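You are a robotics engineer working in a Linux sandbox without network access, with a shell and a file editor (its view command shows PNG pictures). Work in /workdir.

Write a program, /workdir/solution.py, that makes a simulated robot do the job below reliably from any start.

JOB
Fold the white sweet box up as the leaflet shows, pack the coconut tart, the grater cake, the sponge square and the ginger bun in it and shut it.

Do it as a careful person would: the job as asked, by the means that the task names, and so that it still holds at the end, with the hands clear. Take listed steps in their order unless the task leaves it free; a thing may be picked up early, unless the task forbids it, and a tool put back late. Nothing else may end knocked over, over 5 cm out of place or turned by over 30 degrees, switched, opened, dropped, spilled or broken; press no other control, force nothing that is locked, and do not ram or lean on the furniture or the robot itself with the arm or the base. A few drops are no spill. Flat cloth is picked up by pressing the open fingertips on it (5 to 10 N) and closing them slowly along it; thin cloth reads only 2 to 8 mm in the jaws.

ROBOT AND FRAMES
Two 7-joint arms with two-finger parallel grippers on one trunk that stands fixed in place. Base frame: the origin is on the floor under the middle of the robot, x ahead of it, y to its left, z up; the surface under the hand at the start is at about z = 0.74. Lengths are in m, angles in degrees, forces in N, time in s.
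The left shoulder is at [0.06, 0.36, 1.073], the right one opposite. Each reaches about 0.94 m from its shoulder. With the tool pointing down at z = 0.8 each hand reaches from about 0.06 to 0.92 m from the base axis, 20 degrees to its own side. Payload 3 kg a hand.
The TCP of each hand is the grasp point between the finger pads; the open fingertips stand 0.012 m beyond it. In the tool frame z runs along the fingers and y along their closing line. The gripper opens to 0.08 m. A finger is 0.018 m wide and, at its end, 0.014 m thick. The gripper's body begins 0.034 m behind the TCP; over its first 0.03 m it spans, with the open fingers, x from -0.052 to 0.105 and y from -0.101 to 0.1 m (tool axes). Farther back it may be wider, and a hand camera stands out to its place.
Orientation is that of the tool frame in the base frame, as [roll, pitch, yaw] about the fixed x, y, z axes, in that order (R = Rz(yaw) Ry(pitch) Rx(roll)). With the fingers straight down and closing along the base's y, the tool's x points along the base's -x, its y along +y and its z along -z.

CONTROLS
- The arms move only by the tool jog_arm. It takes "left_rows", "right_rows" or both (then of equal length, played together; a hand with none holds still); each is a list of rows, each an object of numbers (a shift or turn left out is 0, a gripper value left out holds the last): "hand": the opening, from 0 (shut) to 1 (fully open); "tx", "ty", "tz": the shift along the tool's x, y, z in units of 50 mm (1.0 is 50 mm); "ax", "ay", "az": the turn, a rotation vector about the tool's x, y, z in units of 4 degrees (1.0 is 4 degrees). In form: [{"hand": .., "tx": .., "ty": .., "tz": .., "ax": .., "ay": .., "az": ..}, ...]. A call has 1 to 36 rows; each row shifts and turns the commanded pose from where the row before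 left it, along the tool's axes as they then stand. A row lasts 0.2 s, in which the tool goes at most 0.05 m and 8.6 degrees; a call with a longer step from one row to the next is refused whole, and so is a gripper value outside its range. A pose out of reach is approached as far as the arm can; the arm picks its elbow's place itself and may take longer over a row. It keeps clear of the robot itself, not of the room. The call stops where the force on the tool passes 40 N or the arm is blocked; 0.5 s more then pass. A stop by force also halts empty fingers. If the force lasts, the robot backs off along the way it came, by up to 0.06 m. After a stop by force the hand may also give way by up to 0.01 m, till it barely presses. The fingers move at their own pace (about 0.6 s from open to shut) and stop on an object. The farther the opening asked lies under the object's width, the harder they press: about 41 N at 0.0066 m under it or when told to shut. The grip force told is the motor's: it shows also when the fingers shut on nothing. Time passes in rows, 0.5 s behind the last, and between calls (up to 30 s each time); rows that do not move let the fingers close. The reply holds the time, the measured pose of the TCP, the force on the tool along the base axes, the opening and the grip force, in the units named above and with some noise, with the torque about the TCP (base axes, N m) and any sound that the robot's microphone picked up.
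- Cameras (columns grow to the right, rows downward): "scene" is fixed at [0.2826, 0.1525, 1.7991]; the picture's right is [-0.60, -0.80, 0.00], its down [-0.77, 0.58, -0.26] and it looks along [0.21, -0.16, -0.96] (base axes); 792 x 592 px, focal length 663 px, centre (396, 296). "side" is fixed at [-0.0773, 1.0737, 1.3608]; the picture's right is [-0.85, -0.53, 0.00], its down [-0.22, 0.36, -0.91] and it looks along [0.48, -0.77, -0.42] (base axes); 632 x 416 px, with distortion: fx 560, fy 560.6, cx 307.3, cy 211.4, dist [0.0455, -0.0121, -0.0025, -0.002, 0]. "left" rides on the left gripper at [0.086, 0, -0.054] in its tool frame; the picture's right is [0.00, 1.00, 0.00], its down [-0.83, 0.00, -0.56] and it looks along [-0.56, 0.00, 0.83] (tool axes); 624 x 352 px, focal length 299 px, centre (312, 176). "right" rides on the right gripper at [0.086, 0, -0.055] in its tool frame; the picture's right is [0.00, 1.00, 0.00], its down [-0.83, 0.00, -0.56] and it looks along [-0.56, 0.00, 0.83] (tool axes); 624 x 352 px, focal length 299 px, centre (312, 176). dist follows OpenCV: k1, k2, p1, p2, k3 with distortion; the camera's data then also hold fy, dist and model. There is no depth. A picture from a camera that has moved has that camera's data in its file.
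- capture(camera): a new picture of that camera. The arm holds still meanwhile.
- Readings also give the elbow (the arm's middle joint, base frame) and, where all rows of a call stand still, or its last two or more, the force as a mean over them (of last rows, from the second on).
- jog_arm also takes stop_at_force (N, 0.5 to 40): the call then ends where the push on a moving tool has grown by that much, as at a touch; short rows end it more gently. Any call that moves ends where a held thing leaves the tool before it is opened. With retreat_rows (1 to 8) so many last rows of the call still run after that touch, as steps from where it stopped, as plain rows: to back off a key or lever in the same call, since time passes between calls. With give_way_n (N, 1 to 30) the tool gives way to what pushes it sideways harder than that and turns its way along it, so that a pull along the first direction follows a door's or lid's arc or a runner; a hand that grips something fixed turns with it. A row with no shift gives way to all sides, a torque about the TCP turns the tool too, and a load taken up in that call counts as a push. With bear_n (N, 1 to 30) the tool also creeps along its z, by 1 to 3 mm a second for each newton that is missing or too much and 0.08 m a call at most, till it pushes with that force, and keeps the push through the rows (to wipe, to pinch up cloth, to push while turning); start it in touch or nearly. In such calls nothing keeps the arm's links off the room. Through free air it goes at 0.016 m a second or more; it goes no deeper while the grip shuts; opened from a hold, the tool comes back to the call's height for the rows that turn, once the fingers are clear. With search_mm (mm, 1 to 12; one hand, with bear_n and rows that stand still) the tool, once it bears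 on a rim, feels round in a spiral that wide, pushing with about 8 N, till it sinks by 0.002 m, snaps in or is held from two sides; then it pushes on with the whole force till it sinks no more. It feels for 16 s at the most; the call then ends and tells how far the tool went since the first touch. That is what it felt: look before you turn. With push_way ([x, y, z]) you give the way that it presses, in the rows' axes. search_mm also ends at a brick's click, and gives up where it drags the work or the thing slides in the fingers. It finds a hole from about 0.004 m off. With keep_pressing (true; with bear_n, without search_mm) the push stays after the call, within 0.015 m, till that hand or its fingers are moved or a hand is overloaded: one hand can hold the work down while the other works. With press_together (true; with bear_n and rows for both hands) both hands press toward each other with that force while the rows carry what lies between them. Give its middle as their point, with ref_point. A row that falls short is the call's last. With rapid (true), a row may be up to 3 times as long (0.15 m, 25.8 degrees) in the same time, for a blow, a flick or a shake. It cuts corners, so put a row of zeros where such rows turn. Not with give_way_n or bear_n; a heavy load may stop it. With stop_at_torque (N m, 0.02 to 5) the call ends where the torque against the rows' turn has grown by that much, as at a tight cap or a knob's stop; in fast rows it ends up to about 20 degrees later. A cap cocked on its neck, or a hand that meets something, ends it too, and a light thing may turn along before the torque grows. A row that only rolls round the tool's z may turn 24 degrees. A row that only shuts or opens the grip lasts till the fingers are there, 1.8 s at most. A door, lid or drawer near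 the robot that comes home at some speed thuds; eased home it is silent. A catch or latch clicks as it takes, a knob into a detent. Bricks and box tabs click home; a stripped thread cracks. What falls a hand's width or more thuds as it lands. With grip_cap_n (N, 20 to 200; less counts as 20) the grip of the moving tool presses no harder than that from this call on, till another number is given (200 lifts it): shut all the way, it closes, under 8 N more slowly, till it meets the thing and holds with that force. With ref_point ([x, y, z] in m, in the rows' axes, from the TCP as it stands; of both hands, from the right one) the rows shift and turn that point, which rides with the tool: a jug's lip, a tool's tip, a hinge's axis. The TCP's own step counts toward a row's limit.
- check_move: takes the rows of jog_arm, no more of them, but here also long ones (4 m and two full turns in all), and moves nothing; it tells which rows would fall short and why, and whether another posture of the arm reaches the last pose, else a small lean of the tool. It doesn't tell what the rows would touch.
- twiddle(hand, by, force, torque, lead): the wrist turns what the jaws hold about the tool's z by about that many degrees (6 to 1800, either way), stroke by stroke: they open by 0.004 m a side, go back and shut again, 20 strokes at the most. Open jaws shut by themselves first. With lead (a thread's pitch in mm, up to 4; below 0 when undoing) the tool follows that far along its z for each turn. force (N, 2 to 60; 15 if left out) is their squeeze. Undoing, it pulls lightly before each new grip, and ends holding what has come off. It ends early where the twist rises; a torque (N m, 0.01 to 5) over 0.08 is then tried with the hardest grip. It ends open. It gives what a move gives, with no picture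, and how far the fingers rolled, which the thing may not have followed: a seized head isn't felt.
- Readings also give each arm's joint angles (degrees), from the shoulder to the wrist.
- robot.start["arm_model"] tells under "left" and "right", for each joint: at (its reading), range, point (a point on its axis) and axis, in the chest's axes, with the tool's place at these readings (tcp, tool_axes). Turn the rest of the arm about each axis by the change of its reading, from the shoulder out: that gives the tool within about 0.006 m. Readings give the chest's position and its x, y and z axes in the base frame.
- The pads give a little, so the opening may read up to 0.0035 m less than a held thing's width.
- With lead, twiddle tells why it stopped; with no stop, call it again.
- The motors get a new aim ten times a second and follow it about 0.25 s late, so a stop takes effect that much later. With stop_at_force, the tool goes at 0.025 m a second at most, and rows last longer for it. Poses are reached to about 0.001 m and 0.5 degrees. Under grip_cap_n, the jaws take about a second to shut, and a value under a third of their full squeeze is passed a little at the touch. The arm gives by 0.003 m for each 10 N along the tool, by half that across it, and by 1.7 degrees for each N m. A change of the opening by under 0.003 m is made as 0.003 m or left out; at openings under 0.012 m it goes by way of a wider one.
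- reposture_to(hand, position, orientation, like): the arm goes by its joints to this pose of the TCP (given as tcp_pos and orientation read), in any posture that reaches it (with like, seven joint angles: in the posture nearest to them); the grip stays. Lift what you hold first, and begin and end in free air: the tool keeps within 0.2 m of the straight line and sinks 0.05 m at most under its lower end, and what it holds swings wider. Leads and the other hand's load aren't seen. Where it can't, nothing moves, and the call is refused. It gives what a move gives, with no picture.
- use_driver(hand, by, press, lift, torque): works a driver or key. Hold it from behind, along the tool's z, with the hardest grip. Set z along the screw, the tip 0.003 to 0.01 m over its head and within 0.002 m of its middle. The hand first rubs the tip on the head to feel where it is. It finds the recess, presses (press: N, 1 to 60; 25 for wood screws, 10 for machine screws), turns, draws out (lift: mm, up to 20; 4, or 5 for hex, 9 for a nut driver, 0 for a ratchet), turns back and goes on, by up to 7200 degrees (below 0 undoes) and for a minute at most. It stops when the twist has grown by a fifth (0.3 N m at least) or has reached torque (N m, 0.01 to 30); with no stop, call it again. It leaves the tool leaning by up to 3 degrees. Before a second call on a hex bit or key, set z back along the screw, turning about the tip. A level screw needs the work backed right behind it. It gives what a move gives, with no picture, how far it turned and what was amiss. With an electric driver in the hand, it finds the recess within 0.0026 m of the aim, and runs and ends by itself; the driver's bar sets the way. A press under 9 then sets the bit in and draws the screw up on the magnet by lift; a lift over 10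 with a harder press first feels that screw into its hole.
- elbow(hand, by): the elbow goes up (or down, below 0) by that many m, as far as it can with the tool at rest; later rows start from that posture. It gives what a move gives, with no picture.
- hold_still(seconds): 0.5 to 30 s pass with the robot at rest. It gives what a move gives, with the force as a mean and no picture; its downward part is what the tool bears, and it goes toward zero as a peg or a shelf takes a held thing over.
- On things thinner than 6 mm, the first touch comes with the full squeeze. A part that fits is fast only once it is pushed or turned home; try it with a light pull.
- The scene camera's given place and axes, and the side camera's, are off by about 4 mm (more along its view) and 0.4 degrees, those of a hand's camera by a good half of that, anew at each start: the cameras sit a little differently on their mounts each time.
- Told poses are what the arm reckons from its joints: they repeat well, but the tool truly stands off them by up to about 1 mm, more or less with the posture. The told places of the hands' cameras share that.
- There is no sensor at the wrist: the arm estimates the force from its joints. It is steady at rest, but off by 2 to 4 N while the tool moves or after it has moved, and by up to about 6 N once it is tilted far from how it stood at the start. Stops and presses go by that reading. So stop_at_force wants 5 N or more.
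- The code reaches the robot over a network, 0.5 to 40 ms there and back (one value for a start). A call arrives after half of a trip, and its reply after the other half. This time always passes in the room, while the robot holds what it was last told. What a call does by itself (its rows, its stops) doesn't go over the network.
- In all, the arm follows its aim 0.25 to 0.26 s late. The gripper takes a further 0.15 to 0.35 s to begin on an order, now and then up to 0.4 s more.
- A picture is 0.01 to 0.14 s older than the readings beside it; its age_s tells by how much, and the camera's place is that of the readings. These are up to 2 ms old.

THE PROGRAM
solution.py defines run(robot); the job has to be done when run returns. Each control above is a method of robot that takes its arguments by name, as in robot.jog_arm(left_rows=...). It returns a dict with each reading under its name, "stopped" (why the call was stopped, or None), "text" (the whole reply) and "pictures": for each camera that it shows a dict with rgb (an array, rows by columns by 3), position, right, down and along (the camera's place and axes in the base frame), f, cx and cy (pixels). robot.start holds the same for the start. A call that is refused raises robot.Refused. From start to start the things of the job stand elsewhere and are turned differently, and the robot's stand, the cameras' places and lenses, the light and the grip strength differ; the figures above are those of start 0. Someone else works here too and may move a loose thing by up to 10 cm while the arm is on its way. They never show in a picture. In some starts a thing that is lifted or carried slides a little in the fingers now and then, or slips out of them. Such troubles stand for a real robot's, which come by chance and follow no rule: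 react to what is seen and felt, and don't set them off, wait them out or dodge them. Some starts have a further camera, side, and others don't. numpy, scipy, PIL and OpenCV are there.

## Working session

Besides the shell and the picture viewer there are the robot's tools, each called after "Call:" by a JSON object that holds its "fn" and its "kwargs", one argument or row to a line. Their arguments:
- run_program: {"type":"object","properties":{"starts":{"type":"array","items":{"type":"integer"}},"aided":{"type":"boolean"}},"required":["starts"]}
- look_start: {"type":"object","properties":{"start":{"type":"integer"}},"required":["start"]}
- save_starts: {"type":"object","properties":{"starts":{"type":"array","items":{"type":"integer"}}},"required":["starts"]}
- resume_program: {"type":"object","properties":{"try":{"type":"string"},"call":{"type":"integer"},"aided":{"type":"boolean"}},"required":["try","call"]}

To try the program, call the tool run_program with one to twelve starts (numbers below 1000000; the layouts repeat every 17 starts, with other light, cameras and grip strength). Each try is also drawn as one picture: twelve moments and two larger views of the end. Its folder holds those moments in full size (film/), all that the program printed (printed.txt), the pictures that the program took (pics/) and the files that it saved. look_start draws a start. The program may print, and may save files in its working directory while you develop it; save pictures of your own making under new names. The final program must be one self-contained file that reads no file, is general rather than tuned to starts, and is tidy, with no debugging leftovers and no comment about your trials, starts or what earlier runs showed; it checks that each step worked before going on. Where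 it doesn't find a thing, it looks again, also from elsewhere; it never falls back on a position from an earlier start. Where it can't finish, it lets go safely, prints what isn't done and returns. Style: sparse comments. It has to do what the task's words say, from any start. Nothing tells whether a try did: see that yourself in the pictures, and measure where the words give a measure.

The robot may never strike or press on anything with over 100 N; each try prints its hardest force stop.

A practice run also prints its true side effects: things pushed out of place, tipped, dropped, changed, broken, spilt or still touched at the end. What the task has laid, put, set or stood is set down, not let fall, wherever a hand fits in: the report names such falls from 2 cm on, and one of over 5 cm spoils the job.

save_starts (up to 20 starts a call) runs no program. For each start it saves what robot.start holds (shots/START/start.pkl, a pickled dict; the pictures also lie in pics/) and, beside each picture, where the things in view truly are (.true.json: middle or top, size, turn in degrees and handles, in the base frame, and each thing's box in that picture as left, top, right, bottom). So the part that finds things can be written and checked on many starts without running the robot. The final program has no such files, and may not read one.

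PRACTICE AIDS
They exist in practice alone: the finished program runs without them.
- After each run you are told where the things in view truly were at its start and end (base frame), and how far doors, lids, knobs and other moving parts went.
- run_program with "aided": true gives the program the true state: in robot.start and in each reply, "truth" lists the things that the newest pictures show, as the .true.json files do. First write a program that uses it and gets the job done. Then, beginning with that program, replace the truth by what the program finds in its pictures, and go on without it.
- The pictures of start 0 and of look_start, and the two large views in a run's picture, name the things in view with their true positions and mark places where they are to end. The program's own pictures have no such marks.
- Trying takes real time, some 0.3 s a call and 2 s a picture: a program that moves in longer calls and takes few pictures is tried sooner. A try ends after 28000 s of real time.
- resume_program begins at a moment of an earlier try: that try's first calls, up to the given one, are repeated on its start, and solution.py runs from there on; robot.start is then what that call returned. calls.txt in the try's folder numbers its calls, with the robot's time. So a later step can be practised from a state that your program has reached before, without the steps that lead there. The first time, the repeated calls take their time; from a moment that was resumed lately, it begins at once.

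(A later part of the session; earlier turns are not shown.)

```bash
cd /workdir && cat src/a_core.py
```

```text
"""Fold the sweet box, pack the four sweets and shut it.

Lengths are in mm, angles in degrees. Poses are (point, axes) pairs in the work frame: its origin is
on the table under the middle of the box's base, u runs across the blank, v toward the lid.
"""
from contextlib import suppress

import cv2
import numpy as np
from scipy.linalg import block_diag, cholesky
from scipy.spatial.transform import Rotation

HANDS = ('left', 'right')
CAMERAS = ('scene', *HANDS)
OTHER = {'left': 'right', 'right': 'left'}
SHORT_OF_IT = 'a pose was out of reach'


class Trouble(Exception):
    """A step did not go as planned."""


def V(*a):
    return np.array(a, float)


def sind(a):
    return np.sin(np.radians(a))


def cosd(a):
    return np.cos(np.radians(a))


def spin(axis, a):
    """The turn about a unit axis, by one angle or by each of many."""
    K, a = np.cross(np.eye(3), axis), np.asarray(a, float)[..., None, None]
    return np.eye(3) + sind(a) * K + (1 - cosd(a)) * (K @ K)


def Rx(a):
    return spin((1, 0, 0), a)


def Ry(a):
    return spin((0, 1, 0), a)


def Rz(a):
    return spin((0, 0, 1), a)


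def span(a, b, step):
    """Even steps from a to b, without a."""
    return np.linspace(a, b, int(np.ceil(abs(b - a) / step)) + 1)[1:]


def tool(yaw, lean=0.0, roll=0.0):
    """Fingers down, closing along yaw + 90; the hand leans toward yaw, then rolls about the fingers."""
    return Rz(yaw) @ Ry(lean) @ np.diag([-1.0, 1.0, -1.0]) @ Rz(roll)


def at(point, offset, R):
    """The pose that puts the tool's point `offset` on `point`."""
    return V(*point) - R @ V(*offset), R


def moved(pose, du=0.0, dv=0.0, dz=0.0):
    return pose[0] + V(du, dv, dz), pose[1]


def about(pose, point, R):
    return V(*point) + R @ (pose[0] - V(*point)), R @ pose[1]


def between(a, b, n):
    turn = Rotation.from_matrix(a[1].T @ b[1]).as_rotvec()
    return [(a[0] + (b[0] - a[0]) * t, a[1] @ Rotation.from_rotvec(turn * t).as_matrix())
            for t in np.arange(1, n + 1) / n]


def pieces(a, b, step, turn):
    angle = np.degrees(Rotation.from_matrix(a[1].T @ b[1]).magnitude())
    return max(1, int(np.ceil(max(np.linalg.norm(b[0] - a[0]) / step, angle / turn) - 1e-6)))


# ---------------------------------------------------------------- arm model (the left arm mirrors the right)

LINKS = [(0, 0, 0), (0, 0, -90), (0, 316, 90), (82.5, 0, 90), (-82.5, 384, -90), (0, 0, 90), (88, 0, 90)]
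SIGN = V(1, 1, 1, -1, 1, -1, 1)
ZERO = V(0, 0, 0, 0, 0, 180, 45)
LOW = V(-164, -99, -164, 6, -164, -33, -209)
HIGH = V(164, 99, 164, 174, 164, 179, 119)
SHOULDER = V(60, -360, 1073)
MIRROR = {'left': V(1, -1, 1), 'right': V(1, 1, 1)}
FLANGE = np.block([[Rz(135), V(0, 0, 207)[:, None]], [V(0, 0, 0, 1)]])
PARK = V(-35, -5, 0, 125, 0, 55, -35)
CAPSULES = [(1, (0, 0, -70), (0, 0, 70), 62), (1, (0, 0, 0), (0, -190, 0), 60), (2, (0, 0, -120), (0, 0, -70), 58),
            (2, (0, 0, -70), (82, 55, 0), 56), (3, (0, 0, -58), (0, 0, 58), 56), (3, (0, 0, 55), (-82, 75, 0), 56),
            (4, (0, 0, -300), (0, 0, -220), 57), (4, (0, 15, -215), (0, 55, -150), 50),
            (4, (0, 70, -150), (0, 90, -20), 34), (4, (0, 45, 0), (0, 82, 0), 50), (5, (0, 0, -10), (0, 0, 15), 50),
            (5, (20, 0, 10), (88, 0, 5), 48), (5, (88, -25, 0), (88, 45, 0), 47), (6, (0, 0, 50), (0, 0, 75), 46),
            (6, (30, 30, 82), (58, 58, 82), 27), (7, (0, -75, -95), (0, 75, -95), 32),
            (7, (0, -78, -58), (0, 78, -58), 26), (7, (88, 0, -55), (30, 0, -88), 20),
            (7, (-38, 0, -58), (-38, 0, -75), 22), (7, (0, -40, -3), (0, 40, -3), 15)]
BALLS = np.array([(link, *(V(*a) + (V(*b) - a) * t), 1, r) for link, a, b, r in CAPSULES
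                  for t in np.linspace(0, 1, int(np.linalg.norm(V(*b) - a) / (0.8 * r)) + 2)])
BALL_LINK, BALL_R = BALLS[:, 0].astype(int), BALLS[:, 5]


def frames(q):
    t = np.radians(q * SIGN + ZERO)
    T = np.eye(4)
    T[:3, 3] = SHOULDER
    out = []
    for i, (a, d, twist) in enumerate(LINKS):
        c, s, ca, sa = np.cos(t[..., i]), np.sin(t[..., i]), cosd(twist), sind(twist)
        o = 0 * c
        A = np.stack([c, -s, o, o + a, s * ca, c * ca, o - sa, o - d * sa,
                      s * sa, c * sa, o + ca, o + d * ca, o, o, o, o + 1], -1)
        T = T @ A.reshape(*c.shape, 4, 4)
        out.append(T)
    return np.stack(out + [T @ FLANGE], -3)


def mirrored(hand, pose):
    m = MIRROR[hand]
    return pose[0] * m, pose[1] * np.outer(m, m)


def tool_pose(hand, q):
    T = frames(q)[7]
    return mirrored(hand, (T[:3, 3], T[:3, :3]))


def screws(hand, q):
    """For each joint, the turn w and shift v for one degree: a point p of the hand goes by w x p + v."""
    F, m = frames(q)[:7], MIRROR[hand]
    w = np.radians(F[:, :3, 2] * SIGN[:, None] * m * m.prod())
    return np.hstack([w, np.cross(F[:, :3, 3] * m, w)])


def follow(hand, q, pose, rounds):
    """Least joint change from each posture in q to the pose, and how far each ends from it."""
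    p, R = mirrored(hand, pose)
    for _ in range(rounds):
        F = frames(q)
        axes, tcp = F[:, :7, :3, 2] * SIGN[:, None], F[:, 7:, :3, 3]
        miss = np.hstack([(p - tcp[:, 0]) / 200,
                          Rotation.from_matrix(R @ F[:, 7, :3, :3].transpose(0, 2, 1)).as_rotvec()])
        J = np.concatenate([np.cross(axes, tcp - F[:, :7, :3, 3]) / 200, axes], 2)
        dq = (J @ np.linalg.solve(J.transpose(0, 2, 1) @ J + 1e-4 * np.eye(6), miss[..., None]))[..., 0]
        dq *= np.minimum(1, 0.4 / (np.abs(dq).max(1, keepdims=True) + 1e-9))
        q = np.clip(q + np.degrees(dq), LOW, HIGH)
    return q, 200 * np.linalg.norm(miss, axis=1)


def balls(hand, q):
    F = frames(np.asarray(q, float))[..., BALL_LINK, :3, :]
    return np.einsum('...ij,...j->...i', F, BALLS[:, 1:5]) * MIRROR[hand]


def arm_gap(A, B):
    """Least distance between two arms, each given by its balls."""
    d = (A * A).sum(-1)[..., :, None] + (B * B).sum(-1)[..., None, :] - 2 * A @ np.swapaxes(B, -1, -2)
    return (np.sqrt(np.maximum(d, 0)) - BALL_R[:, None] - BALL_R).min((-1, -2))


def block_gap(P, blocks):
    """Distance from each point to the nearest of some blocks (centre, axes, half sizes)."""
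    gap = np.full(P.shape[:-1], 1e3)
    for centre, axes, half in blocks:
        d = np.abs((P - centre) @ axes) - half
        gap = np.minimum(gap, np.linalg.norm(np.maximum(d, 0), axis=-1) + np.minimum(d.max(-1), 0))
    return gap


def solid_gap(P, blocks):
    """Least distance from an arm to some blocks and to the robot's columns."""
    foot = np.stack([P[..., 0] - SHOULDER[0], np.abs(P[..., 1]) + SHOULDER[1],
                     np.maximum(P[..., 2] - SHOULDER[2], 0)], -1)
    column = np.where(BALL_LINK >= 4, np.linalg.norm(foot, axis=-1) - 145, 1e3)
    return (np.minimum(column, block_gap(P, blocks)) - BALL_R).min(-1)


class Plan:
    """One way for a hand to go through a list of poses; room is the least margin on the way."""

    def __init__(self, hand, key, poses, path, body, room, cost):
        self.hand, self.key, self.poses, self.path, self.body = hand, key, poses, path, body
        self.room, self.cost = room, cost


class Arms:
    """Moves the two arms in the work frame."""

    def __init__(self, robot):
        self.robot, self.last = robot, robot.start
        self.table, self.spot = 740.0, V(0, 0, 0)
        self.things, self.clicks = {}, 0
        self.barred, self.begun = {h: [] for h in HANDS}, dict.fromkeys(HANDS, PARK)
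        self.fix = {camera: np.zeros(13) for camera in CAMERAS}
        self.aim = {h: self.measured(h) for h in HANDS}

    @property
    def origin(self):
        return V(*self.spot[:2], self.table)

    @property
    def axes(self):
        return Rz(self.spot[2])

    def blocks(self, but=()):
        """What stands on the table."""
        return [block for name, block in self.things.items() if name not in but]

    def measured(self, hand):
        axes = Rotation.from_euler('xyz', self.last[hand + '_orientation'], degrees=True).as_matrix()
        return 1000 * V(*self.last[hand + '_tcp_pos']), axes

    def joints(self, hand):
        return V(*self.last[hand + '_joint angles'])

    def width(self, hand):
        return 1000 * self.last[hand + '_width']

    def force(self, hand):
        return self.axes.T @ V(*self.last[hand + '_ft_force'])

    def world(self, pose):
        return self.origin + self.axes @ pose[0], self.axes @ pose[1]

    def local(self, pose):
        return self.axes.T @ (pose[0] - self.origin), self.axes.T @ pose[1]

    def true(self, hand, pose, sign=1, q=None):
        """Where the tool truly is at a pose that the arm tells; with sign -1, the other way round."""
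        w, v = np.split(sign * self.fix[hand][6:] @ screws(hand, self.joints(hand) if q is None else q), 2)
        return pose[0] + np.cross(w, pose[0]) + v, Rotation.from_rotvec(w).as_matrix() @ pose[1]

    def pose(self, hand):
        return self.local(self.true(hand, self.aim[hand]))

    def lag(self, hand):
        """How far the tool is pushed off its aim."""
        return self.axes.T @ (self.measured(hand)[0] - self.aim[hand][0])

    def height(self, hand):
        return (self.pose(hand)[0] + self.lag(hand))[2]

    def call(self, name, **arguments):
        try:
            reply = getattr(self.robot, name)(**arguments)
        except self.robot.Refused as refusal:
            raise Trouble(f'{name} was refused: {refusal}') from None
        self.last = {**self.last, **reply}
        self.clicks += sum(line.count('click') for line in reply['text'].splitlines() if line.startswith('heard'))
        return reply

    def wait(self, seconds):
        self.call('hold_still', seconds=seconds)

    def move(self, ways, step=40, turn=7, widths=None):
        """Take each hand through its list of poses; a stop for a lost hold is left to the next check of the grip."""
        ways, widths = {h: [self.true(h, self.world(p), -1) for p in way] for h, way in ways.items()}, widths or {}
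        for _ in range(5):
            path, fault = self.split(ways, step, turn), None
            while path and not fault:
                fault = self.jog(path[:36], widths)
                path = path if fault else path[36:]
            if not fault:
                return
            if 'left the tool' not in fault and fault != SHORT_OF_IT:
                break
            ways = {h: [poses[h] for poses in self.remainder(path)] for h in ways}
            widths = {h: width for h, width in widths.items() if not width or abs(self.width(h) - width) > 3}
        for hand in ways if fault == SHORT_OF_IT else ():
            self.barred[hand].append(self.begun[hand])
        raise Trouble(fault)

    def split(self, ways, step, turn):
        """Short straight pieces that the hands go through together."""
        ways, path = {h: [self.aim[h], *way] for h, way in ways.items()}, []
        for i in range(1, max(map(len, ways.values()))):
            legs = [(way[min(i - 1, len(way) - 1)], way[min(i, len(way) - 1)]) for way in ways.values()]
            n = max(pieces(*leg, step, turn) for leg in legs)
            path += [dict(zip(ways, poses)) for poses in zip(*[between(*leg, n) for leg in legs])]
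        return path

    def remainder(self, path):
        """What is left of a path from where the hands have stopped."""
        left = [sum(pieces(self.aim[h], pose, 0.1, 0.1) for h, pose in poses.items()) for poses in path[:36]]
        return path[min(int(np.argmin(left)) + 1, len(path) - 1):]

    def jog(self, path, widths):
        rows = {h + '_rows': [] for h in path[0]}
        for poses in path:
            for h, (p, R) in poses.items():
                p0, R0 = self.aim[h]
                row = np.r_[R0.T @ (p - p0) / 50, Rotation.from_matrix(R0.T @ R).as_rotvec(degrees=True) / 4]
                row = dict(zip(('tx', 'ty', 'tz', 'ax', 'ay', 'az'), map(float, row)))
                rows[h + '_rows'].append({**row, 'hand': float(widths[h]) / 80} if h in widths else row)
                self.aim[h] = p, R
        try:
            reply = self.call('jog_arm', **rows)
            fault = reply['stopped'] or ('out of reach' in reply['text'] and SHORT_OF_IT)
        except Trouble as trouble:
            fault = str(trouble)
        if fault:
            self.aim.update({h: self.measured(h) for h in path[0]})
        return fault

    def go(self, hand, *poses, width=None, **pace):
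        self.move({hand: poses}, widths=None if width is None else {hand: width}, **pace)

    def shift(self, hand, du=0.0, dv=0.0, dz=0.0, **pace):
        self.go(hand, moved(self.pose(hand), du, dv, dz), **pace)

    def grip(self, hand, width):
        self.go(hand, self.pose(hand), width=width)

    def plans(self, hand, variants, near=()):
        """All workable postures for each variant, a list of poses under some key; earlier ones are preferred."""
        found, blocks = [], self.blocks(but=('tray', 'lid', *near))
        for rank, (key, poses) in enumerate(variants.items()):
            way = [self.world(p) for p in poses]
            x, y, _ = way[0][0] * MIRROR[hand] - SHOULDER
            seeds = [(np.degrees(np.arctan2(y, x)) - 0.7 * swivel, 35, swivel, 100, 0, 50, roll)
                     for swivel in (-75, -50, -25, 0, 25, 50, 75) for roll in (-160, -45, 70)]
            q, miss = follow(hand, np.vstack([seeds, self.joints(hand)]), way[0], 22)
            q = q[miss < 1]
            for posture in self.barred[hand]:
                q = q[np.abs(q - posture).max(1) > 15]
            q = q[np.unique(np.round(q / 8), axis=0, return_index=True)[1]]
            if not len(q):
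                continue
            path, worst = [q], np.zeros(len(q))
            for a, b in zip(way, way[1:]):
                for pose in between(a, b, pieces(a, b, 70, 20)):
                    q, miss = follow(hand, q, pose, 4)
                    path.append(q)
                    worst = np.maximum(worst, miss)
            path = np.stack(path, 1)
            body = balls(hand, path)
            slack = np.minimum(np.minimum(path - LOW, HIGH - path).min(-1), path[..., 3] - 28)
            low = (body[..., 2] - BALL_R)[..., BALL_LINK < 7].min(-1) - self.table - 50
            room = np.minimum.reduce([4 * (slack - 2), low, 2 * solid_gap(body, blocks)]).min(1)
            change = np.abs(path[:, 0] - self.joints(hand)) @ V(1, 1, 1, 1, 1, 1, 0.4)
            cost = (min(2, 12 / len(variants)) * rank + 0.03 * change + 0.04 * np.abs(path[:, 0, [2, 4]]).sum(1)
                    + 0.5 * np.maximum(0, 50 - path[..., 3].min(1)))
            found += [Plan(hand, key, poses, *f) for f, w in zip(zip(path, body, room, cost), worst) if w < 1]
        return sorted((p for p in found if p.room > 0), key=lambda p: -self.merit(p.room, p.cost))

    @staticmethod
    def merit(room, cost):
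        return min(room, 40) - cost

    def choose(self, variants, hands=HANDS, busy=False, near=()):
        """The best plan for a job of one hand; with busy, the other hand has to stay where it is."""
        found = []
        for hand in hands:
            there = balls(OTHER[hand], self.joints(OTHER[hand]) if busy else PARK)
            for plan in self.plans(hand, variants, near):
                plan.room = min(plan.room, arm_gap(plan.body, there).min() - 10)
                found += [plan] * int(plan.room > 0)
        if not found:
            raise Trouble('no posture reaches the work')
        return max(found, key=lambda p: self.merit(p.room, p.cost))

    def choose_pair(self, hand, own, *others, together=False):
        """The best plans for one hand that holds the work and for each job of the other hand meanwhile."""
        holds = self.plans(hand, own)
        jobs = [self.plans(OTHER[hand], variants) for variants in others if holds]
        best, top = None, -np.inf
        for hold in holds:
            if self.merit(hold.room, hold.cost) <= top:
                break
            works = [self.partner(hold, plans, together) for plans in jobs]
            room = min([hold.room] + [room for room, _ in works])
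            merit = self.merit(room, hold.cost + np.mean([work.cost for _, work in works])) if room > 0 else -np.inf
            if merit > top:
                best, top = (room, [hold] + [work for _, work in works]), merit
        if best is None:
            raise Trouble('no two postures reach the work together')
        for plan in best[1]:
            plan.room = best[0]
        return best[1]

    def partner(self, hold, plans, together):
        """Which of the plans goes best with the other hand's, and the room that they leave."""
        def moments(plan):
            return plan.body[np.linspace(0, len(plan.body) - 1, 5).round().astype(int)]

        best, top = (0, None), -np.inf
        for plan in plans:
            if self.merit(plan.room, plan.cost) <= top:
                break
            gap = arm_gap(moments(plan), moments(hold)) if together else arm_gap(plan.body, hold.body[-1])
            room = min(plan.room, gap.min() - 10)
            if room > 0 and self.merit(room, plan.cost) > top:
                best, top = (room, plan), self.merit(room, plan.cost)
        return best

    def route(self, hand, goal):
        """Postures to pass on the way to goal, and the least clearance."""
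        start, other = self.joints(hand), balls(OTHER[hand], self.joints(OTHER[hand]))
        t = np.linspace(0, 1, 13)[:, None]

        def offset(q, dy, dz):
            p, R = tool_pose(hand, q)
            return follow(hand, q[None], (p + V(0, -dy, dz) * MIRROR[hand], R), 8)[0][0]

        def clearance(way):
            P = balls(hand, np.vstack([a + (b - a) * t for a, b in zip(way, way[1:])]))
            gaps = arm_gap(P, other) - 10, solid_gap(P, self.blocks())
            return min(g.min() + max(0, 25 - min(g[0], g[-1])) for g in gaps)

        ways = [[], [offset((start + goal) / 2, 0, 100)], [offset(start, 0, 120), offset(goal, 0, 120)],
                [offset(start, 150, 30), offset(goal, 150, 30)], [PARK],
                [offset(start, 0, 150), PARK, offset(goal, 0, 150)], [offset(start, 150, 80), PARK, offset(goal, 150, 80)]]
        rated = [(way + [goal], clearance([start] + way + [goal])) for way in ways]
        return max(rated, key=lambda r: min(r[1], 20) - len(r[0]))

    def travel(self, hand, goal, pose=None):
        """Go through free air to a posture, and to the pose that goes with it."""
        way, clearance = self.route(hand, goal)
        if clearance < 0:
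            raise Trouble('no clear way for the arm')
        for q in way:
            start = self.joints(hand)
            n = int(np.abs((q - start) * V(1, 1, 1, 1, 1, 1, 0.3)).max() // 70) + 1
            for k in range(1, n + 1):
                like = start + (q - start) * k / n
                last = pose and q is goal and k == n
                p, R = self.true(hand, self.world(pose), -1, like) if last else tool_pose(hand, like)
                try:
                    reply = self.call('reposture_to', hand=hand, position=(p / 1000).tolist(), like=like.tolist(),
                                      orientation=Rotation.from_matrix(R).as_euler('xyz', degrees=True).tolist())
                finally:
                    self.aim[hand] = self.measured(hand)
                if reply['stopped']:
                    raise Trouble(reply['stopped'])
                self.aim[hand] = p, R

    def park(self, hand):
        if np.abs(self.joints(hand) - PARK).max() > 5:
            self.travel(hand, PARK)

    def park_both(self):
        for hand in sorted(HANDS, key=lambda hand: -self.route(hand, PARK)[1]):
            self.park(hand)

    def start(self, plan, busy=False):
        """Bring the hand to the plan's first pose, with the other hand out of its way unless that is busy."""
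        other = OTHER[plan.hand]
        if not busy and (arm_gap(plan.body, balls(other, self.joints(other))).min() < 60
                         or self.route(plan.hand, plan.path[0])[1] < 20):
            self.park(other)
        self.begun[plan.hand] = plan.path[0]
        try:
            self.travel(plan.hand, plan.path[0], plan.poses[0])
        except Trouble:
            self.barred[plan.hand].append(plan.path[0])
            raise
        return plan.hand
```

```bash
cd /workdir && cat src/b_box.py src/c_sight.py
```

```text
# ---------------------------------------------------------------- the blank

def both(half):
    """An outline that is the same on either side of the v axis."""
    return half + [(-u, v) for u, v in half[::-1]]


WING = [(77, 142), (85, 144.5), (92, 149.5), (100, 157.5), (110, 172.5), (117.3, 187.5), (117.3, 276), (77, 291.5)]
TAB = [(28, -188), (29, -190.7), (59, -190.7), (60, -188)]
# name: (parent, a point of its crease, the way it runs from there, outline on the flat blank)
PANELS = {'base': (None, None, None, both([(81.5, -86.5), (81.5, 86.5)])),
          'front': ('base', (0, -86.5), -90, both([(82, -135.5), (82, -86.5)])),
          'top': ('front', (0, -135.5), -90, both([(78, -141.5), (78, -135.5)])),
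          'inner': ('top', (0, -141.5), -90, both(TAB + [(75, -188), (78, -141.5)])),
          'back': ('base', (0, 86.5), 90, both([(81, 86.5), (81, 135.5)])),
          'lid': ('back', (0, 135.5), 90, both([(77, 135.5), (77, 298)])),
          'flap': ('lid', (0, 298), 90, both([(72, 298), (60, 338)]))}
SIDES = {1: 'far', -1: 'near'}
ENDS = {1: 'back', -1: 'front'}
PANELS.update({
    f'{side} {part}': (parent, (s * point[0], point[1]), way, [(s * u, v) for u, v in outline])
    for s, side in SIDES.items() for part, parent, point, way, outline in (
        ('side', 'base', (81.5, 0), 90 - 90 * s, [(81.5, -83), (130, -83), (130, 84), (81.5, 84)]),
        ('back ear', side + ' side', (0, 84), 90, [(84, 84), (128, 84), (128, 120), (118, 140), (84, 140)]),
        ('front ear', side + ' side', (0, -83), -90, [(84, -142), (118, -142), (128, -122), (128, -83), (84, -83)]),
        ('wing', 'lid', (77, 0), 90 - 90 * s, WING))})
CREASES = list(PANELS)[1:]
LEAST = V(*[-25 if 'ear' in name.split() else 0 for name in CREASES])
LID = ('back', 'lid', 'flap', 'far wing', 'near wing')
SLABS = {name: np.array([(u, v, z) for z in (0, 3) for u, v in panel[3]], float) for name, panel in PANELS.items()}


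def folded(name, angles):
    """The transform that takes a panel from its place on the flat blank to its place at these crease angles."""
    parent, point, way, _ = PANELS[name]
    if parent is None:
        return np.eye(4)
    return folded(parent, angles) @ hinge(V(*point, 1.5), spin((sind(way), -cosd(way), 0), angles.get(name, 0)))


def hinge(point, R):
    T = np.zeros(R.shape[:-2] + (4, 4))
    T[..., :3, :3], T[..., :3, 3], T[..., 3, 3] = R, point - R @ point, 1
    return T


def riding(name, angles, pose):
    """Where a pose that is given on the flat blank ends up when it rides on a panel."""
    T = folded(name, angles)
    return T[:3, 3] + T[:3, :3] @ pose[0], T[:3, :3] @ pose[1]


def spot_on(name, angles, u, v, z):
    return riding(name, angles, (V(u, v, z), np.eye(3)))[0]


def corners(angles):
    """The corners of each panel in the work frame."""
    return {name: SLABS[name] @ T[:3, :3].T + T[:3, 3] for name in PANELS for T in [folded(name, angles)]}


def rim_points():
    """Points along the edges of both faces of each panel, with what tells the edge's outward side."""
    rows = []
    for k, (name, panel) in enumerate(PANELS.items()):
        outline = np.array(panel[3], float)
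        for a, b in zip(outline, np.roll(outline, -1, 0)):
            n = int(np.linalg.norm(b - a) / 7)
            for t in (np.arange(n) + 0.5) / max(n, 1):
                p = a + (b - a) * t
                rows += [(k, [(*p, z, 1), (*(p + (b - a) / n / 4), z, 1), (*p, 3 - z, 1), (*outline.mean(0), 1.5, 1)])
                         for z in (0, 3)]
    return np.array([k for k, _ in rows]), np.array([points for _, points in rows])


RIM_PANEL, RIM = rim_points()


def astride(u, v, way, roll):
    """On the flat blank: the jaws on the card's faces with their tips at (u, v), reaching in from `way`."""
    return at((u, v, 1.5), (0, 0, 12), tool(way, 90, roll))


# ---------------------------------------------------------------- seeing

# log(red / green) and log(green / blue), less those of the table as the same camera sees it
HUES = {'table': (0, 0), 'card': (-0.59, -0.08), 'wood': (-0.36, 0.24), 'brown': (-0.16, 0.33),
        'pink': (0.11, -0.37), 'yellow': (-0.34, 0.73), 'dull brown': (-0.21, 0.17)}
LENS = V(86, 0, -54)
SLOPE = 26.8
HALO = 0.95


def grid(*axes):
    return np.stack(np.meshgrid(*axes, indexing='ij'), -1).reshape(-1, len(axes)).astype(float)


def prism(outline, low, high):
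    return np.array([(*p, z) for p in outline for z in (low, high)], float)


def disc(r):
    return [(r * cosd(a), r * sind(a)) for a in range(0, 360, 15)]


def oblong(a, b):
    return grid((-a / 2, a / 2), (-b / 2, b / 2))


# name: (the part of it that has its colours, these, openings to try on it, its place in the box)
BROWN = ('brown', 'dull brown')
SWEETS = {'coconut tart': (prism(disc(20.5), 19, 19), BROWN, (55, 48.6, 45.5), (34, 36)),
          'grater cake': (prism(oblong(43, 43), 17, 20), ['pink'], (50, 43.8, 40), (-34, 36)),
          'sponge square': (prism(oblong(45.5, 45.5), 0, 19), ['yellow'], (51, 44.9, 41.8), (34, -32)),
          'ginger bun': (np.vstack([prism(disc(25.5), 0, 12), prism(disc(21), 20, 20)]), BROWN, (55, 48.6, 45.5), (-34, -32))}


class View:
    """A picture whose pixels are sorted by hue.

    fix holds the camera's shift and turn and its arm's joint offsets, casts the table's hue in its pictures so far."""

    def __init__(self, camera, picture, fix, screws, casts):
        self.camera, self.fix, self.screws = camera, fix, screws
        self.eye = 1000 * V(*picture['position'])
        self.axes = np.array([picture[k] for k in ('right', 'down', 'along')], float).T
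        self.f, self.centre = picture['f'], V(picture['cx'], picture['cy']) - 0.5
        rgb = cv2.GaussianBlur(np.float32(picture['rgb']), (0, 0), 0.8) + 3
        hue = np.log(rgb[..., :2] / rgb[..., 1:])
        red = (hue[..., 0] > 0.48) & (np.abs(hue[..., 1] - 0.12) < 0.15)
        if red.mean() > 0.02:
            casts.append(np.median(hue[red], 0))
        cast = np.median(casts, 0)
        self.kind = np.argmin([((hue - np.float32(cast + h)) ** 2).sum(-1) for h in HUES.values()], 0)
        self.tint = np.float32(rgb[..., 0] - rgb[..., 1] * np.exp(cast[0] + HUES['card'][0]))
        self.clear, self.over = rgb[..., 0] > 30, None

    def project(self, P, fix=None):
        """Pixels and depths of points."""
        fix = self.fix if fix is None else fix
        twist = fix[..., 6:] @ self.screws
        d = (P - np.cross(twist[..., :3], P) - twist[..., 3:] - self.eye) @ self.axes - fix[..., :3]
        d = d - np.cross(np.radians(fix[..., 3:6]), d)
        depth = np.maximum(d[..., 2], 10)
        return np.clip(self.centre + self.f * d[..., :2] / depth[..., None], -9e3, 9e3), depth

    def cover(self, solids):
        """The pixels that some convex solids cover."""
        mask = np.zeros(self.kind.shape, np.uint8)
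        for P in solids:
            pixels, depth = self.project(P)
            if depth.min() <= 10:
                pixels, depth = self.project((P + (P[:, None] - P) * np.linspace(0, 1, 12)[:, None, None, None]).reshape(-1, 3))
            if depth.max() > 10:
                cv2.fillConvexPoly(mask, cv2.convexHull(np.int32(16 * pixels[depth > 10])), 1, shift=4)
        return mask > 0

    def hide(self, centres, radii):
        """Blank out what some balls cover."""
        rows, columns = self.kind.shape
        pixels = grid(np.arange(1.5, rows, 4), np.arange(1.5, columns, 4))[:, ::-1]
        rays = np.c_[pixels - self.centre, np.full(len(pixels), self.f)] @ self.axes.T
        rays /= np.linalg.norm(rays, axis=1, keepdims=True)
        d = centres - self.eye
        hit = (rays @ d.T > np.sqrt(np.maximum((d * d).sum(1) - radii ** 2, 0))).any(1)
        self.clear &= cv2.resize(np.uint8(hit).reshape(len(np.arange(1.5, rows, 4)), -1), (columns, rows)) == 0

    def votes(self, *kinds):
        """1 where one of these kinds shows, -1 where another does, 0 where nothing can be seen."""
        return np.float32(np.where(np.isin(self.kind, [list(HUES).index(k) for k in kinds]), 1, -1) * self.clear)

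    def areas(self, scale):
        """Each pixel's area: above 0 for card over the table, below 0 for bare table away from the card's cut edges."""
        card, table = self.votes('card') > 0, cv2.erode(np.uint8(self.votes('table') > 0), np.ones((5, 5)))
        bare = table * (cv2.distanceTransform(np.uint8(~card), cv2.DIST_L2, 3) > 3 * scale)
        return (np.float32(self.over & card) - bare) / scale ** 2

    @staticmethod
    def read(image, pixels, smooth=False):
        flat = np.float32(pixels).reshape(-1, pixels.shape[-2], 2)
        values = cv2.remap(np.float32(image), flat, None, cv2.INTER_LINEAR if smooth else cv2.INTER_NEAREST)
        return values.reshape(pixels.shape[:-1])

    def outline(self, points, solids):
        """The rim points on the silhouette: their pixels, outward normals, pixels to the mm and noise in mm.

        Where the card's brown cut face shows, the edge is seen in the middle of that."""
        pixels, depth = self.project(points)
        p, ahead, mate, middle = pixels.transpose(1, 0, 2)
        scale = self.f / depth[:, 0]
        run = np.linalg.norm(ahead - p, axis=1)
        normal = (ahead - p)[:, ::-1] * (1, -1) / (run[:, None] + 1e-9)
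        normal *= np.sign(((p - middle) * normal).sum(1))[:, None]
        probe = p[:, None] + normal[:, None] * V(-3, 2, 3.5, 5)[:, None]
        thick = ((p - mate) * normal).sum(1)
        keep = ((thick >= 0) & (run > 0.5 * scale) & (depth[:, 0] > 40)
                & self.read(self.clear, probe).all(1) & ~self.read(self.cover(solids), probe[:, 1:]).any(1))
        out = np.cross(points[:, 1] - points[:, 0], points[:, 2] - points[:, 0])
        cut = thick * (((points[:, 0] - points[:, 3]) * out).sum(1) * ((self.eye - points[:, 0]) * out).sum(1) > 0)
        p = p - normal * np.minimum(cut / 2, 1.6)[:, None]
        noise = np.hypot(0.7, np.maximum(0.5, 0.35 * cut) / scale)
        return np.flatnonzero(keep), p[keep], normal[keep], scale[keep], noise[keep]

    def belied(self, p, normal, scale):
        """Where the table shows inside a supposed edge, or card on the table outside it."""
        probe = p[:, None] + normal[:, None] * (np.outer(scale, (-4, 3)) + (-1, 2))[..., None]
        return ((self.read(self.kind, probe) == [list(HUES).index(k) for k in ('table', 'card')])
                * self.read(self.over, probe)).any(1)

    def edges(self, p, normal, reach):
        """How far along each normal the card gives way to a coloured ground; nan where it doesn't."""
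        steps = np.arange(-26, 26.1, 0.5)
        line = p[:, None] + normal[:, None] * steps[:, None]
        tint = self.read(self.tint, line, True)
        rise, inner, at_ = tint[:, 6:] - tint[:, :-6], tint[:, :-6], steps[3:-3]
        clear = self.read(self.clear, line)
        good = (np.abs(at_) <= reach[:, None] + 1) & (inner < rise) & (clear[:, 6:] * clear[:, :-6] > 0)
        k = np.argmax(rise * good * (1 - 0.3 * np.abs(at_) / reach[:, None]), 1).clip(4, len(at_) - 5)
        near = k[:, None] + np.arange(-4, 5)
        top = np.take_along_axis(rise, near, 1)
        weight = np.maximum(top - 0.7 * top.max(1, keepdims=True), 0) + 1e-9
        found = (top[:, 4] > 12) & good[np.arange(len(k)), k]
        return np.where(found, (at_[near] * weight).sum(1) / weight.sum(1) - HALO, np.nan)


def ballot(views, *kinds):
    return [view.votes(*kinds) for view in views]


class Eyes(Arms):
    """Keeps track of the box, of its crease angles and of what stands round it."""

    def __init__(self, robot):
        super().__init__(robot)
        self.angles = dict.fromkeys(CREASES, 0.0)
        self.doubt = dict.fromkeys(CREASES, 0.3)
        self.top, self.sweets, self.laden, self.holder = None, {}, None, None
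        self.casts = {camera: [V(0.63, 0.11)] for camera in CAMERAS}
        self.trust = block_diag(*map(self.first_trust, CAMERAS))

    def first_trust(self, camera):
        """The inverse covariance of a camera's fix: an arm's joints may be off, but its tool is not, much."""
        mount = (4 if camera == 'scene' else 2.5) * V(1, 1, 1.5, 0.1, 0.1, 0.1)
        trust = np.diag(np.r_[mount, np.full(7, 0.25)] ** -2)
        if camera in HANDS:
            w, v = np.split(screws(camera, self.joints(camera)), 2, 1)
            shift = (np.cross(w, self.aim[camera][0]) + v) / 0.8
            trust[6:, 6:] += shift @ shift.T
        return trust

    def view(self, camera):
        view = View(camera, self.call('capture', camera=camera)['pictures'][camera], self.fix[camera],
                    screws(camera, self.joints(camera)) if camera in HANDS else np.zeros((7, 6)), self.casts[camera])
        for hand in HANDS:
            if hand != camera:
                view.hide(balls(hand, self.joints(hand))[:-8], BALL_R[:-8] + 8)
            p, R = self.true(hand, self.measured(hand))
            finger = np.vstack([grid((-11, 11), (-2, 16), [14]), grid((-15, 15), (-2, 32), [-30])])
            parts = [(finger + (0, self.width(hand) / 2, 0)) * (1, s, 1) for s in (1, -1)]
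            parts += [prism(disc(34), -2, 24)] * (hand == self.laden)
            view.clear &= ~view.cover([p + P @ R.T for P in parts])
        return view

    def views(self, *cameras):
        return self.blind([self.view(camera) for camera in cameras])

    def blind(self, views):
        """Mark the table in the pictures and blank out the leaflet: it and the floor look like the card."""
        x, low, high = self.top
        for view in views:
            view.over = view.cover([grid((x + 8, 1100), (low + 10, high - 10), [self.table])])
            if 'leaflet' in self.things:
                centre, axes, half = self.things['leaflet']
                view.clear &= ~view.cover([centre + (grid(*[(-1, 1)] * 3) * (half + (0, 12, 6))) @ axes.T])
        return views

    def solids(self, angles):
        return [self.origin + P @ self.axes.T for P in corners(angles).values()]

    def search(self, views, votes, inside, outside, *ranges):
        """Where, within ranges of x, y and yaw, a pattern of points fits the pictures best, and how well."""
        points = np.vstack([inside, outside])
        weight = np.r_[np.full(len(inside), 0.5 / len(inside)), np.full(len(outside), -0.5 / len(outside))]
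        axes = [np.arange(low, high + 1, step) for (low, high), step in zip(ranges, (15, 15, 7))]
        for steps in ((4, 4, 2), (1, 1, 0.5), None):
            places = grid(axes[0], axes[1], [self.table])[:, None]
            scores = np.array([sum(view.read(vote, view.project(places + points @ Rz(yaw).T)[0]) @ weight
                                   for view, vote in zip(views, votes)) for yaw in axes[2]])
            i, j = np.unravel_index(np.argmax(scores), scores.shape)
            best = V(*places[j, 0, :2], axes[2][i])
            axes = steps and [b + step * np.arange(-3, 4) for b, step in zip(best, steps)]
        return best, scores[i, j]

    def search_box(self, views, *ranges):
        parts = corners(self.angles).values()
        inside = np.vstack([P.mean(0) + (P[:len(P) // 2] - P.mean(0)) * k for P in parts for k in (0.35, 0.75)])
        plan = np.zeros((400, 400), np.uint8)
        for P in parts:
            cv2.fillConvexPoly(plan, cv2.convexHull(np.int32(P[:, :2] / 2 + 200)), 1)
        ring = cv2.findContours(cv2.dilate(plan, np.ones((13, 13))), cv2.RETR_EXTERNAL, cv2.CHAIN_APPROX_NONE)[0][0]
        ring = 2.0 * (ring[::10, 0] - 200)
        self.spot = self.search(views, ballot(views, 'card'), inside, np.c_[ring, np.zeros(len(ring))], *ranges)[0]

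    def scan(self, views, name):
        """Set a crease to the angle at which the box covers most card and least table."""
        middle = self.origin + self.axes @ corners(self.angles)[name].mean(0)
        votes = [view.areas(view.f / np.linalg.norm(middle - view.eye)) for view in views]
        usual = self.angles[name]
        self.angles[name] = max([usual, *range(0, 113, 7)], key=lambda a: -8 * abs(a - usual) + sum(
            vote[view.cover(solids)].sum() for solids in [self.solids({**self.angles, name: a})]
            for view, vote in zip(views, votes)))

    def rim(self, states):
        """The rim points in the base frame for each row of x, y, yaw and crease angles."""
        angles = dict(zip(CREASES, states[:, 3:].T))
        T = hinge(np.zeros(3), Rz(states[:, 2]))
        T[:, :2, 3], T[:, 2, 3] = states[:, :2], self.table
        return np.stack([T @ folded(name, angles) for name in PANELS], 1)[..., :3, :]

    def fit(self, views, loose=(), slack=20.0):
        """Fit the box's silhouette to the edges in the pictures; gives the share of it that was found."""
        n = 3 + len(CREASES)
        state = prior = np.r_[self.spot, list(self.angles.values()), np.ravel(list(self.fix.values()))]
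        sigma = np.r_[slack, slack, 0.4 * slack, [15 if c in loose else self.doubt[c] for c in CREASES]]
        root = block_diag(np.diag(1 / sigma), cholesky(self.trust))
        for reach in (10, 7, 5, 3, 2, 2):
            states = state + np.vstack([0 * state, 0.01 * np.eye(len(state))])
            self.adjust(state[n:])
            T = self.rim(states[:, :n])
            points = np.einsum('nij,nkj->nki', T[0, RIM_PANEL], RIM)
            solids = [P @ M[:, :3].T + M[:, 3] for P, M in zip(SLABS.values(), T[0])]
            A, b, hits, faults = [root], [root @ (prior - state)], 0, 0
            for view in views:
                index, p, normal, scale, noise = view.outline(points, solids)
                if not len(index):
                    continue
                miss = view.edges(p, normal, np.clip(reach * scale, 2, 22)) / scale
                hit = np.abs(miss) < 2.5 * noise
                hits, faults = hits + hit.sum(), faults + (view.belied(p, normal, scale) & ~hit).sum()
                k = n + 13 * CAMERAS.index(view.camera)
                moves = view.project(np.einsum('snij,nj->sni', T[:, RIM_PANEL[index]], RIM[index, 0]),
                                     states[:, None, k:k + 13])[0]
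                J = ((moves[1:] - moves[0]) * normal).sum(-1).T / 0.01 / scale[:, None]
                weight = np.nan_to_num(1 / (2 * noise) / np.hypot(1, miss / np.maximum(0.4 * reach, noise)))
                A.append(J * weight[:, None])
                b.append(np.nan_to_num(miss) * weight)
            A = np.vstack(A)
            spread = np.linalg.inv(A.T @ A)
            state = state + spread @ A.T @ np.concatenate(b)
        self.spot, self.angles = state[:3], dict(zip(CREASES, np.maximum(state[3:n], LEAST)))
        self.spread = dict(zip(('x', 'y', 'yaw', *CREASES), np.sqrt(np.diag(spread))))
        self.lesson = state[n:], np.linalg.inv(spread[n:, n:])
        self.adjust(prior[n:])
        return hits / (hits + faults + 5)

    def adjust(self, fixes):
        for camera, fix in zip(CAMERAS, fixes.reshape(3, -1)):
            self.fix[camera][:] = fix

    def learn(self, weight):
        """Take over, with some weight, what the last fit tells of the cameras and the arms."""
        (fixes, trust), old = self.lesson, np.ravel(list(self.fix.values()))
        self.trust += weight * (trust - self.trust)
        self.adjust(old + np.linalg.solve(self.trust, weight * trust @ (fixes - old)))

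    def look(self, *cameras, loose=(), views=None):
        """Measure the box, and anew the loose creases; gives how far it is from where it was thought to be."""
        views = views or self.views(*cameras)
        spot, angles = self.spot.copy(), dict(self.angles)
        for attempt in range(3):
            slack = 1.2 if self.holder and not attempt else 20
            if attempt:
                self.spot, self.angles = spot.copy(), dict(angles)
            if attempt == 2:
                self.search_box(views, *[(x - d, x + d) for x, d in zip(spot, (135, 135, 49))])
            for name in loose if attempt else ():
                self.scan(views, name)
            share = self.fit(views, loose, slack)
            if not attempt and share > 0.7 and loose:
                for name in loose:
                    self.scan(views, name)
                share = self.fit(views, loose, slack)
            if share > 0.7:
                self.doubt = {c: min(8 if c in loose else d, 1 + self.spread[c]) for c, d in self.doubt.items()}
                self.learn(0.3 * (share > 0.85))
                self.note_box()
                return np.linalg.norm((self.spot - spot) * (1, 1, 2))
        self.spot, self.angles = spot, angles
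        raise Trouble('the box does not look as it should')

    def expect(self, name, angle, doubt=3.0):
        self.angles[name], self.doubt[name] = angle, doubt
        self.note_box()

    def note_box(self):
        parts = corners(self.angles)
        for name, names in (('lid', LID), ('tray', set(PANELS) - set(LID))):
            P = np.vstack([parts[k] for k in names])
            low, high = P.min(0), P.max(0) + (0, 0, 15)
            self.things[name] = self.origin + self.axes @ (low + high) / 2, self.axes, (high - low) / 2

    def find_leaflet(self, views):
        up = V(sind(SLOPE), 0, cosd(SLOPE))
        inside = grid([0], np.linspace(-195, 195, 14), [0])[:, None] + np.outer((12, 35, 90, 150), up)
        ends = grid([0], (-226, 226), [0])[:, None] + np.outer(np.linspace(0, 150, 10), up)
        outside = np.vstack([grid([-12], np.linspace(-200, 200, 30), [0]), ends.reshape(-1, 3)])
        (x, y, yaw), score = self.search(views, ballot(views, 'card'), inside.reshape(-1, 3), outside,
                                         (self.top[0] + 250, 1050), (-250, 600), (-35, 35))
        if score > 0.4:
            axes = Rz(yaw) @ Ry(SLOPE)
            self.things['leaflet'] = V(x, y, self.table) + axes @ (20, 0, 150), axes, V(20, 210, 150)
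        return score > 0.4

    def find_board(self, views):
        inside = np.vstack([grid((-38, 38), np.linspace(-150, 150, 14), [12]), grid((-20, 0, 20), (-154, 154), [12])])
        outside = np.vstack([grid((-60, 60), np.linspace(-150, 150, 14), [3]), grid((-30, 0, 30), (-175, 175), [3])])
        (x, y, yaw), score = self.search(views, ballot(views, 'wood'), inside, outside,
                                         (self.top[0] + 40, 900), (-500, 250), (0, 180))
        if score > 0.4:
            self.things['board'] = V(x, y, self.table + 6), Rz(yaw), V(47.5, 162.5, 6)
        return score > 0.4

    def find_top(self, views):
        """Note the table's near edge and its two ends."""
        def floor(P):
            return np.any([view.read(view.votes('wood'), view.project(P)[0]) > 0 for view in views], 0)

        def votes(x, y):
            P = grid(x, y, [self.table]).reshape(len(x), len(y), 3)
            seen = np.any([view.read(view.votes('table'), view.project(P)[0]) > 0 for view in views], 0)
            return np.where(floor(P), -1, seen)

        x, y = np.arange(150, 650, 4), np.arange(0, 1100, 10)
        edge = x[np.argmin(np.cumsum(votes(x, y[:50] - 100).sum(1)))] + 2.0
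        ends = [s * y[np.argmax(np.cumsum(votes(edge + np.arange(30, 300, 15), s * y).sum(0)))] for s in (-1, 1)]
        self.top = edge, *ends

    def in_box(self, point):
        u, v, _ = np.abs(self.axes.T @ (V(*point[:2], self.table) - self.origin))
        return u < 66 and v < 66

    def ground(self, x, y):
        """The height of what a sweet stands on there."""
        on_board = 'board' in self.things and block_gap(V(x, y, self.table + 6), [self.things['board']]) < 0
        return self.table + (3 if self.in_box((x, y)) else 12 if on_board else 0)

    def find_sweet(self, views, name, around=None):
        """Look for a sweet all over the table, or round a point; notes where it stands and how it is turned."""
        ranges = [(c - 30, c + 30) for c in around[:2]] if around is not None else [(self.top[0], 950), (-600, 600)]
        shape, colours = SWEETS[name][:2]
        inside, outside = prism(disc(13)[::3] + disc(6)[::6], 26, 26)[::2], prism(disc(40)[::2], 26, 26)[::2]
        votes = ballot(views, *colours)

        def masks(spot, size=1.0):
            solid = V(*spot[:2], self.ground(*spot[:2])) + shape * (size, size, 1) @ Rz(spot[2]).T
            return [view.cover([solid]) for view in views]

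        def tally(spot, size):
            covered = np.concatenate([vote[mask] for vote, mask in zip(votes, masks(spot, size))])
            return V((covered > 0).sum(), (covered < 0).sum())

        def lead(spot):
            return tally(spot, 1.0) @ (1, -1)

        for _ in range(3):
            spot, score = self.search(views, votes, inside, outside, *ranges, (0, 0))
            if score < 0.55:
                break
            for step in (4, 2, 1, 0.5):
                spot = max((V(*spot[:2], spot[2] + a) for a in np.arange(-4, 5) * 2.5 * step), key=lead)
                for _ in range(4):
                    spot = max((spot + step * V(*d, 0) for d in ((0, 0), (1, 0), (-1, 0), (0, 1), (0, -1))), key=lead)
            own, wide = tally(spot, 1.0), tally(spot, 1.3)
            fill, spill = own[0] / (own.sum() + 1), (wide - own)[0] / ((wide - own).sum() + 1)
            log('  find', name, spot, round(score, 2), round(fill, 2), round(spill, 2))  #D
            if colours is not BROWN or fill > 0.78 and spill < 0.35:
                point, turn = V(*spot[:2], self.ground(*spot[:2])), spot[2] * (colours is not BROWN)
                self.sweets[name], self.things[name] = (point, turn), (point + (0, 0, 10), Rz(turn), V(23, 23, 10))
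                return True
            votes = [np.where(mask, -1, vote) for vote, mask in zip(votes, masks(spot, 1.5))]
        return False
```

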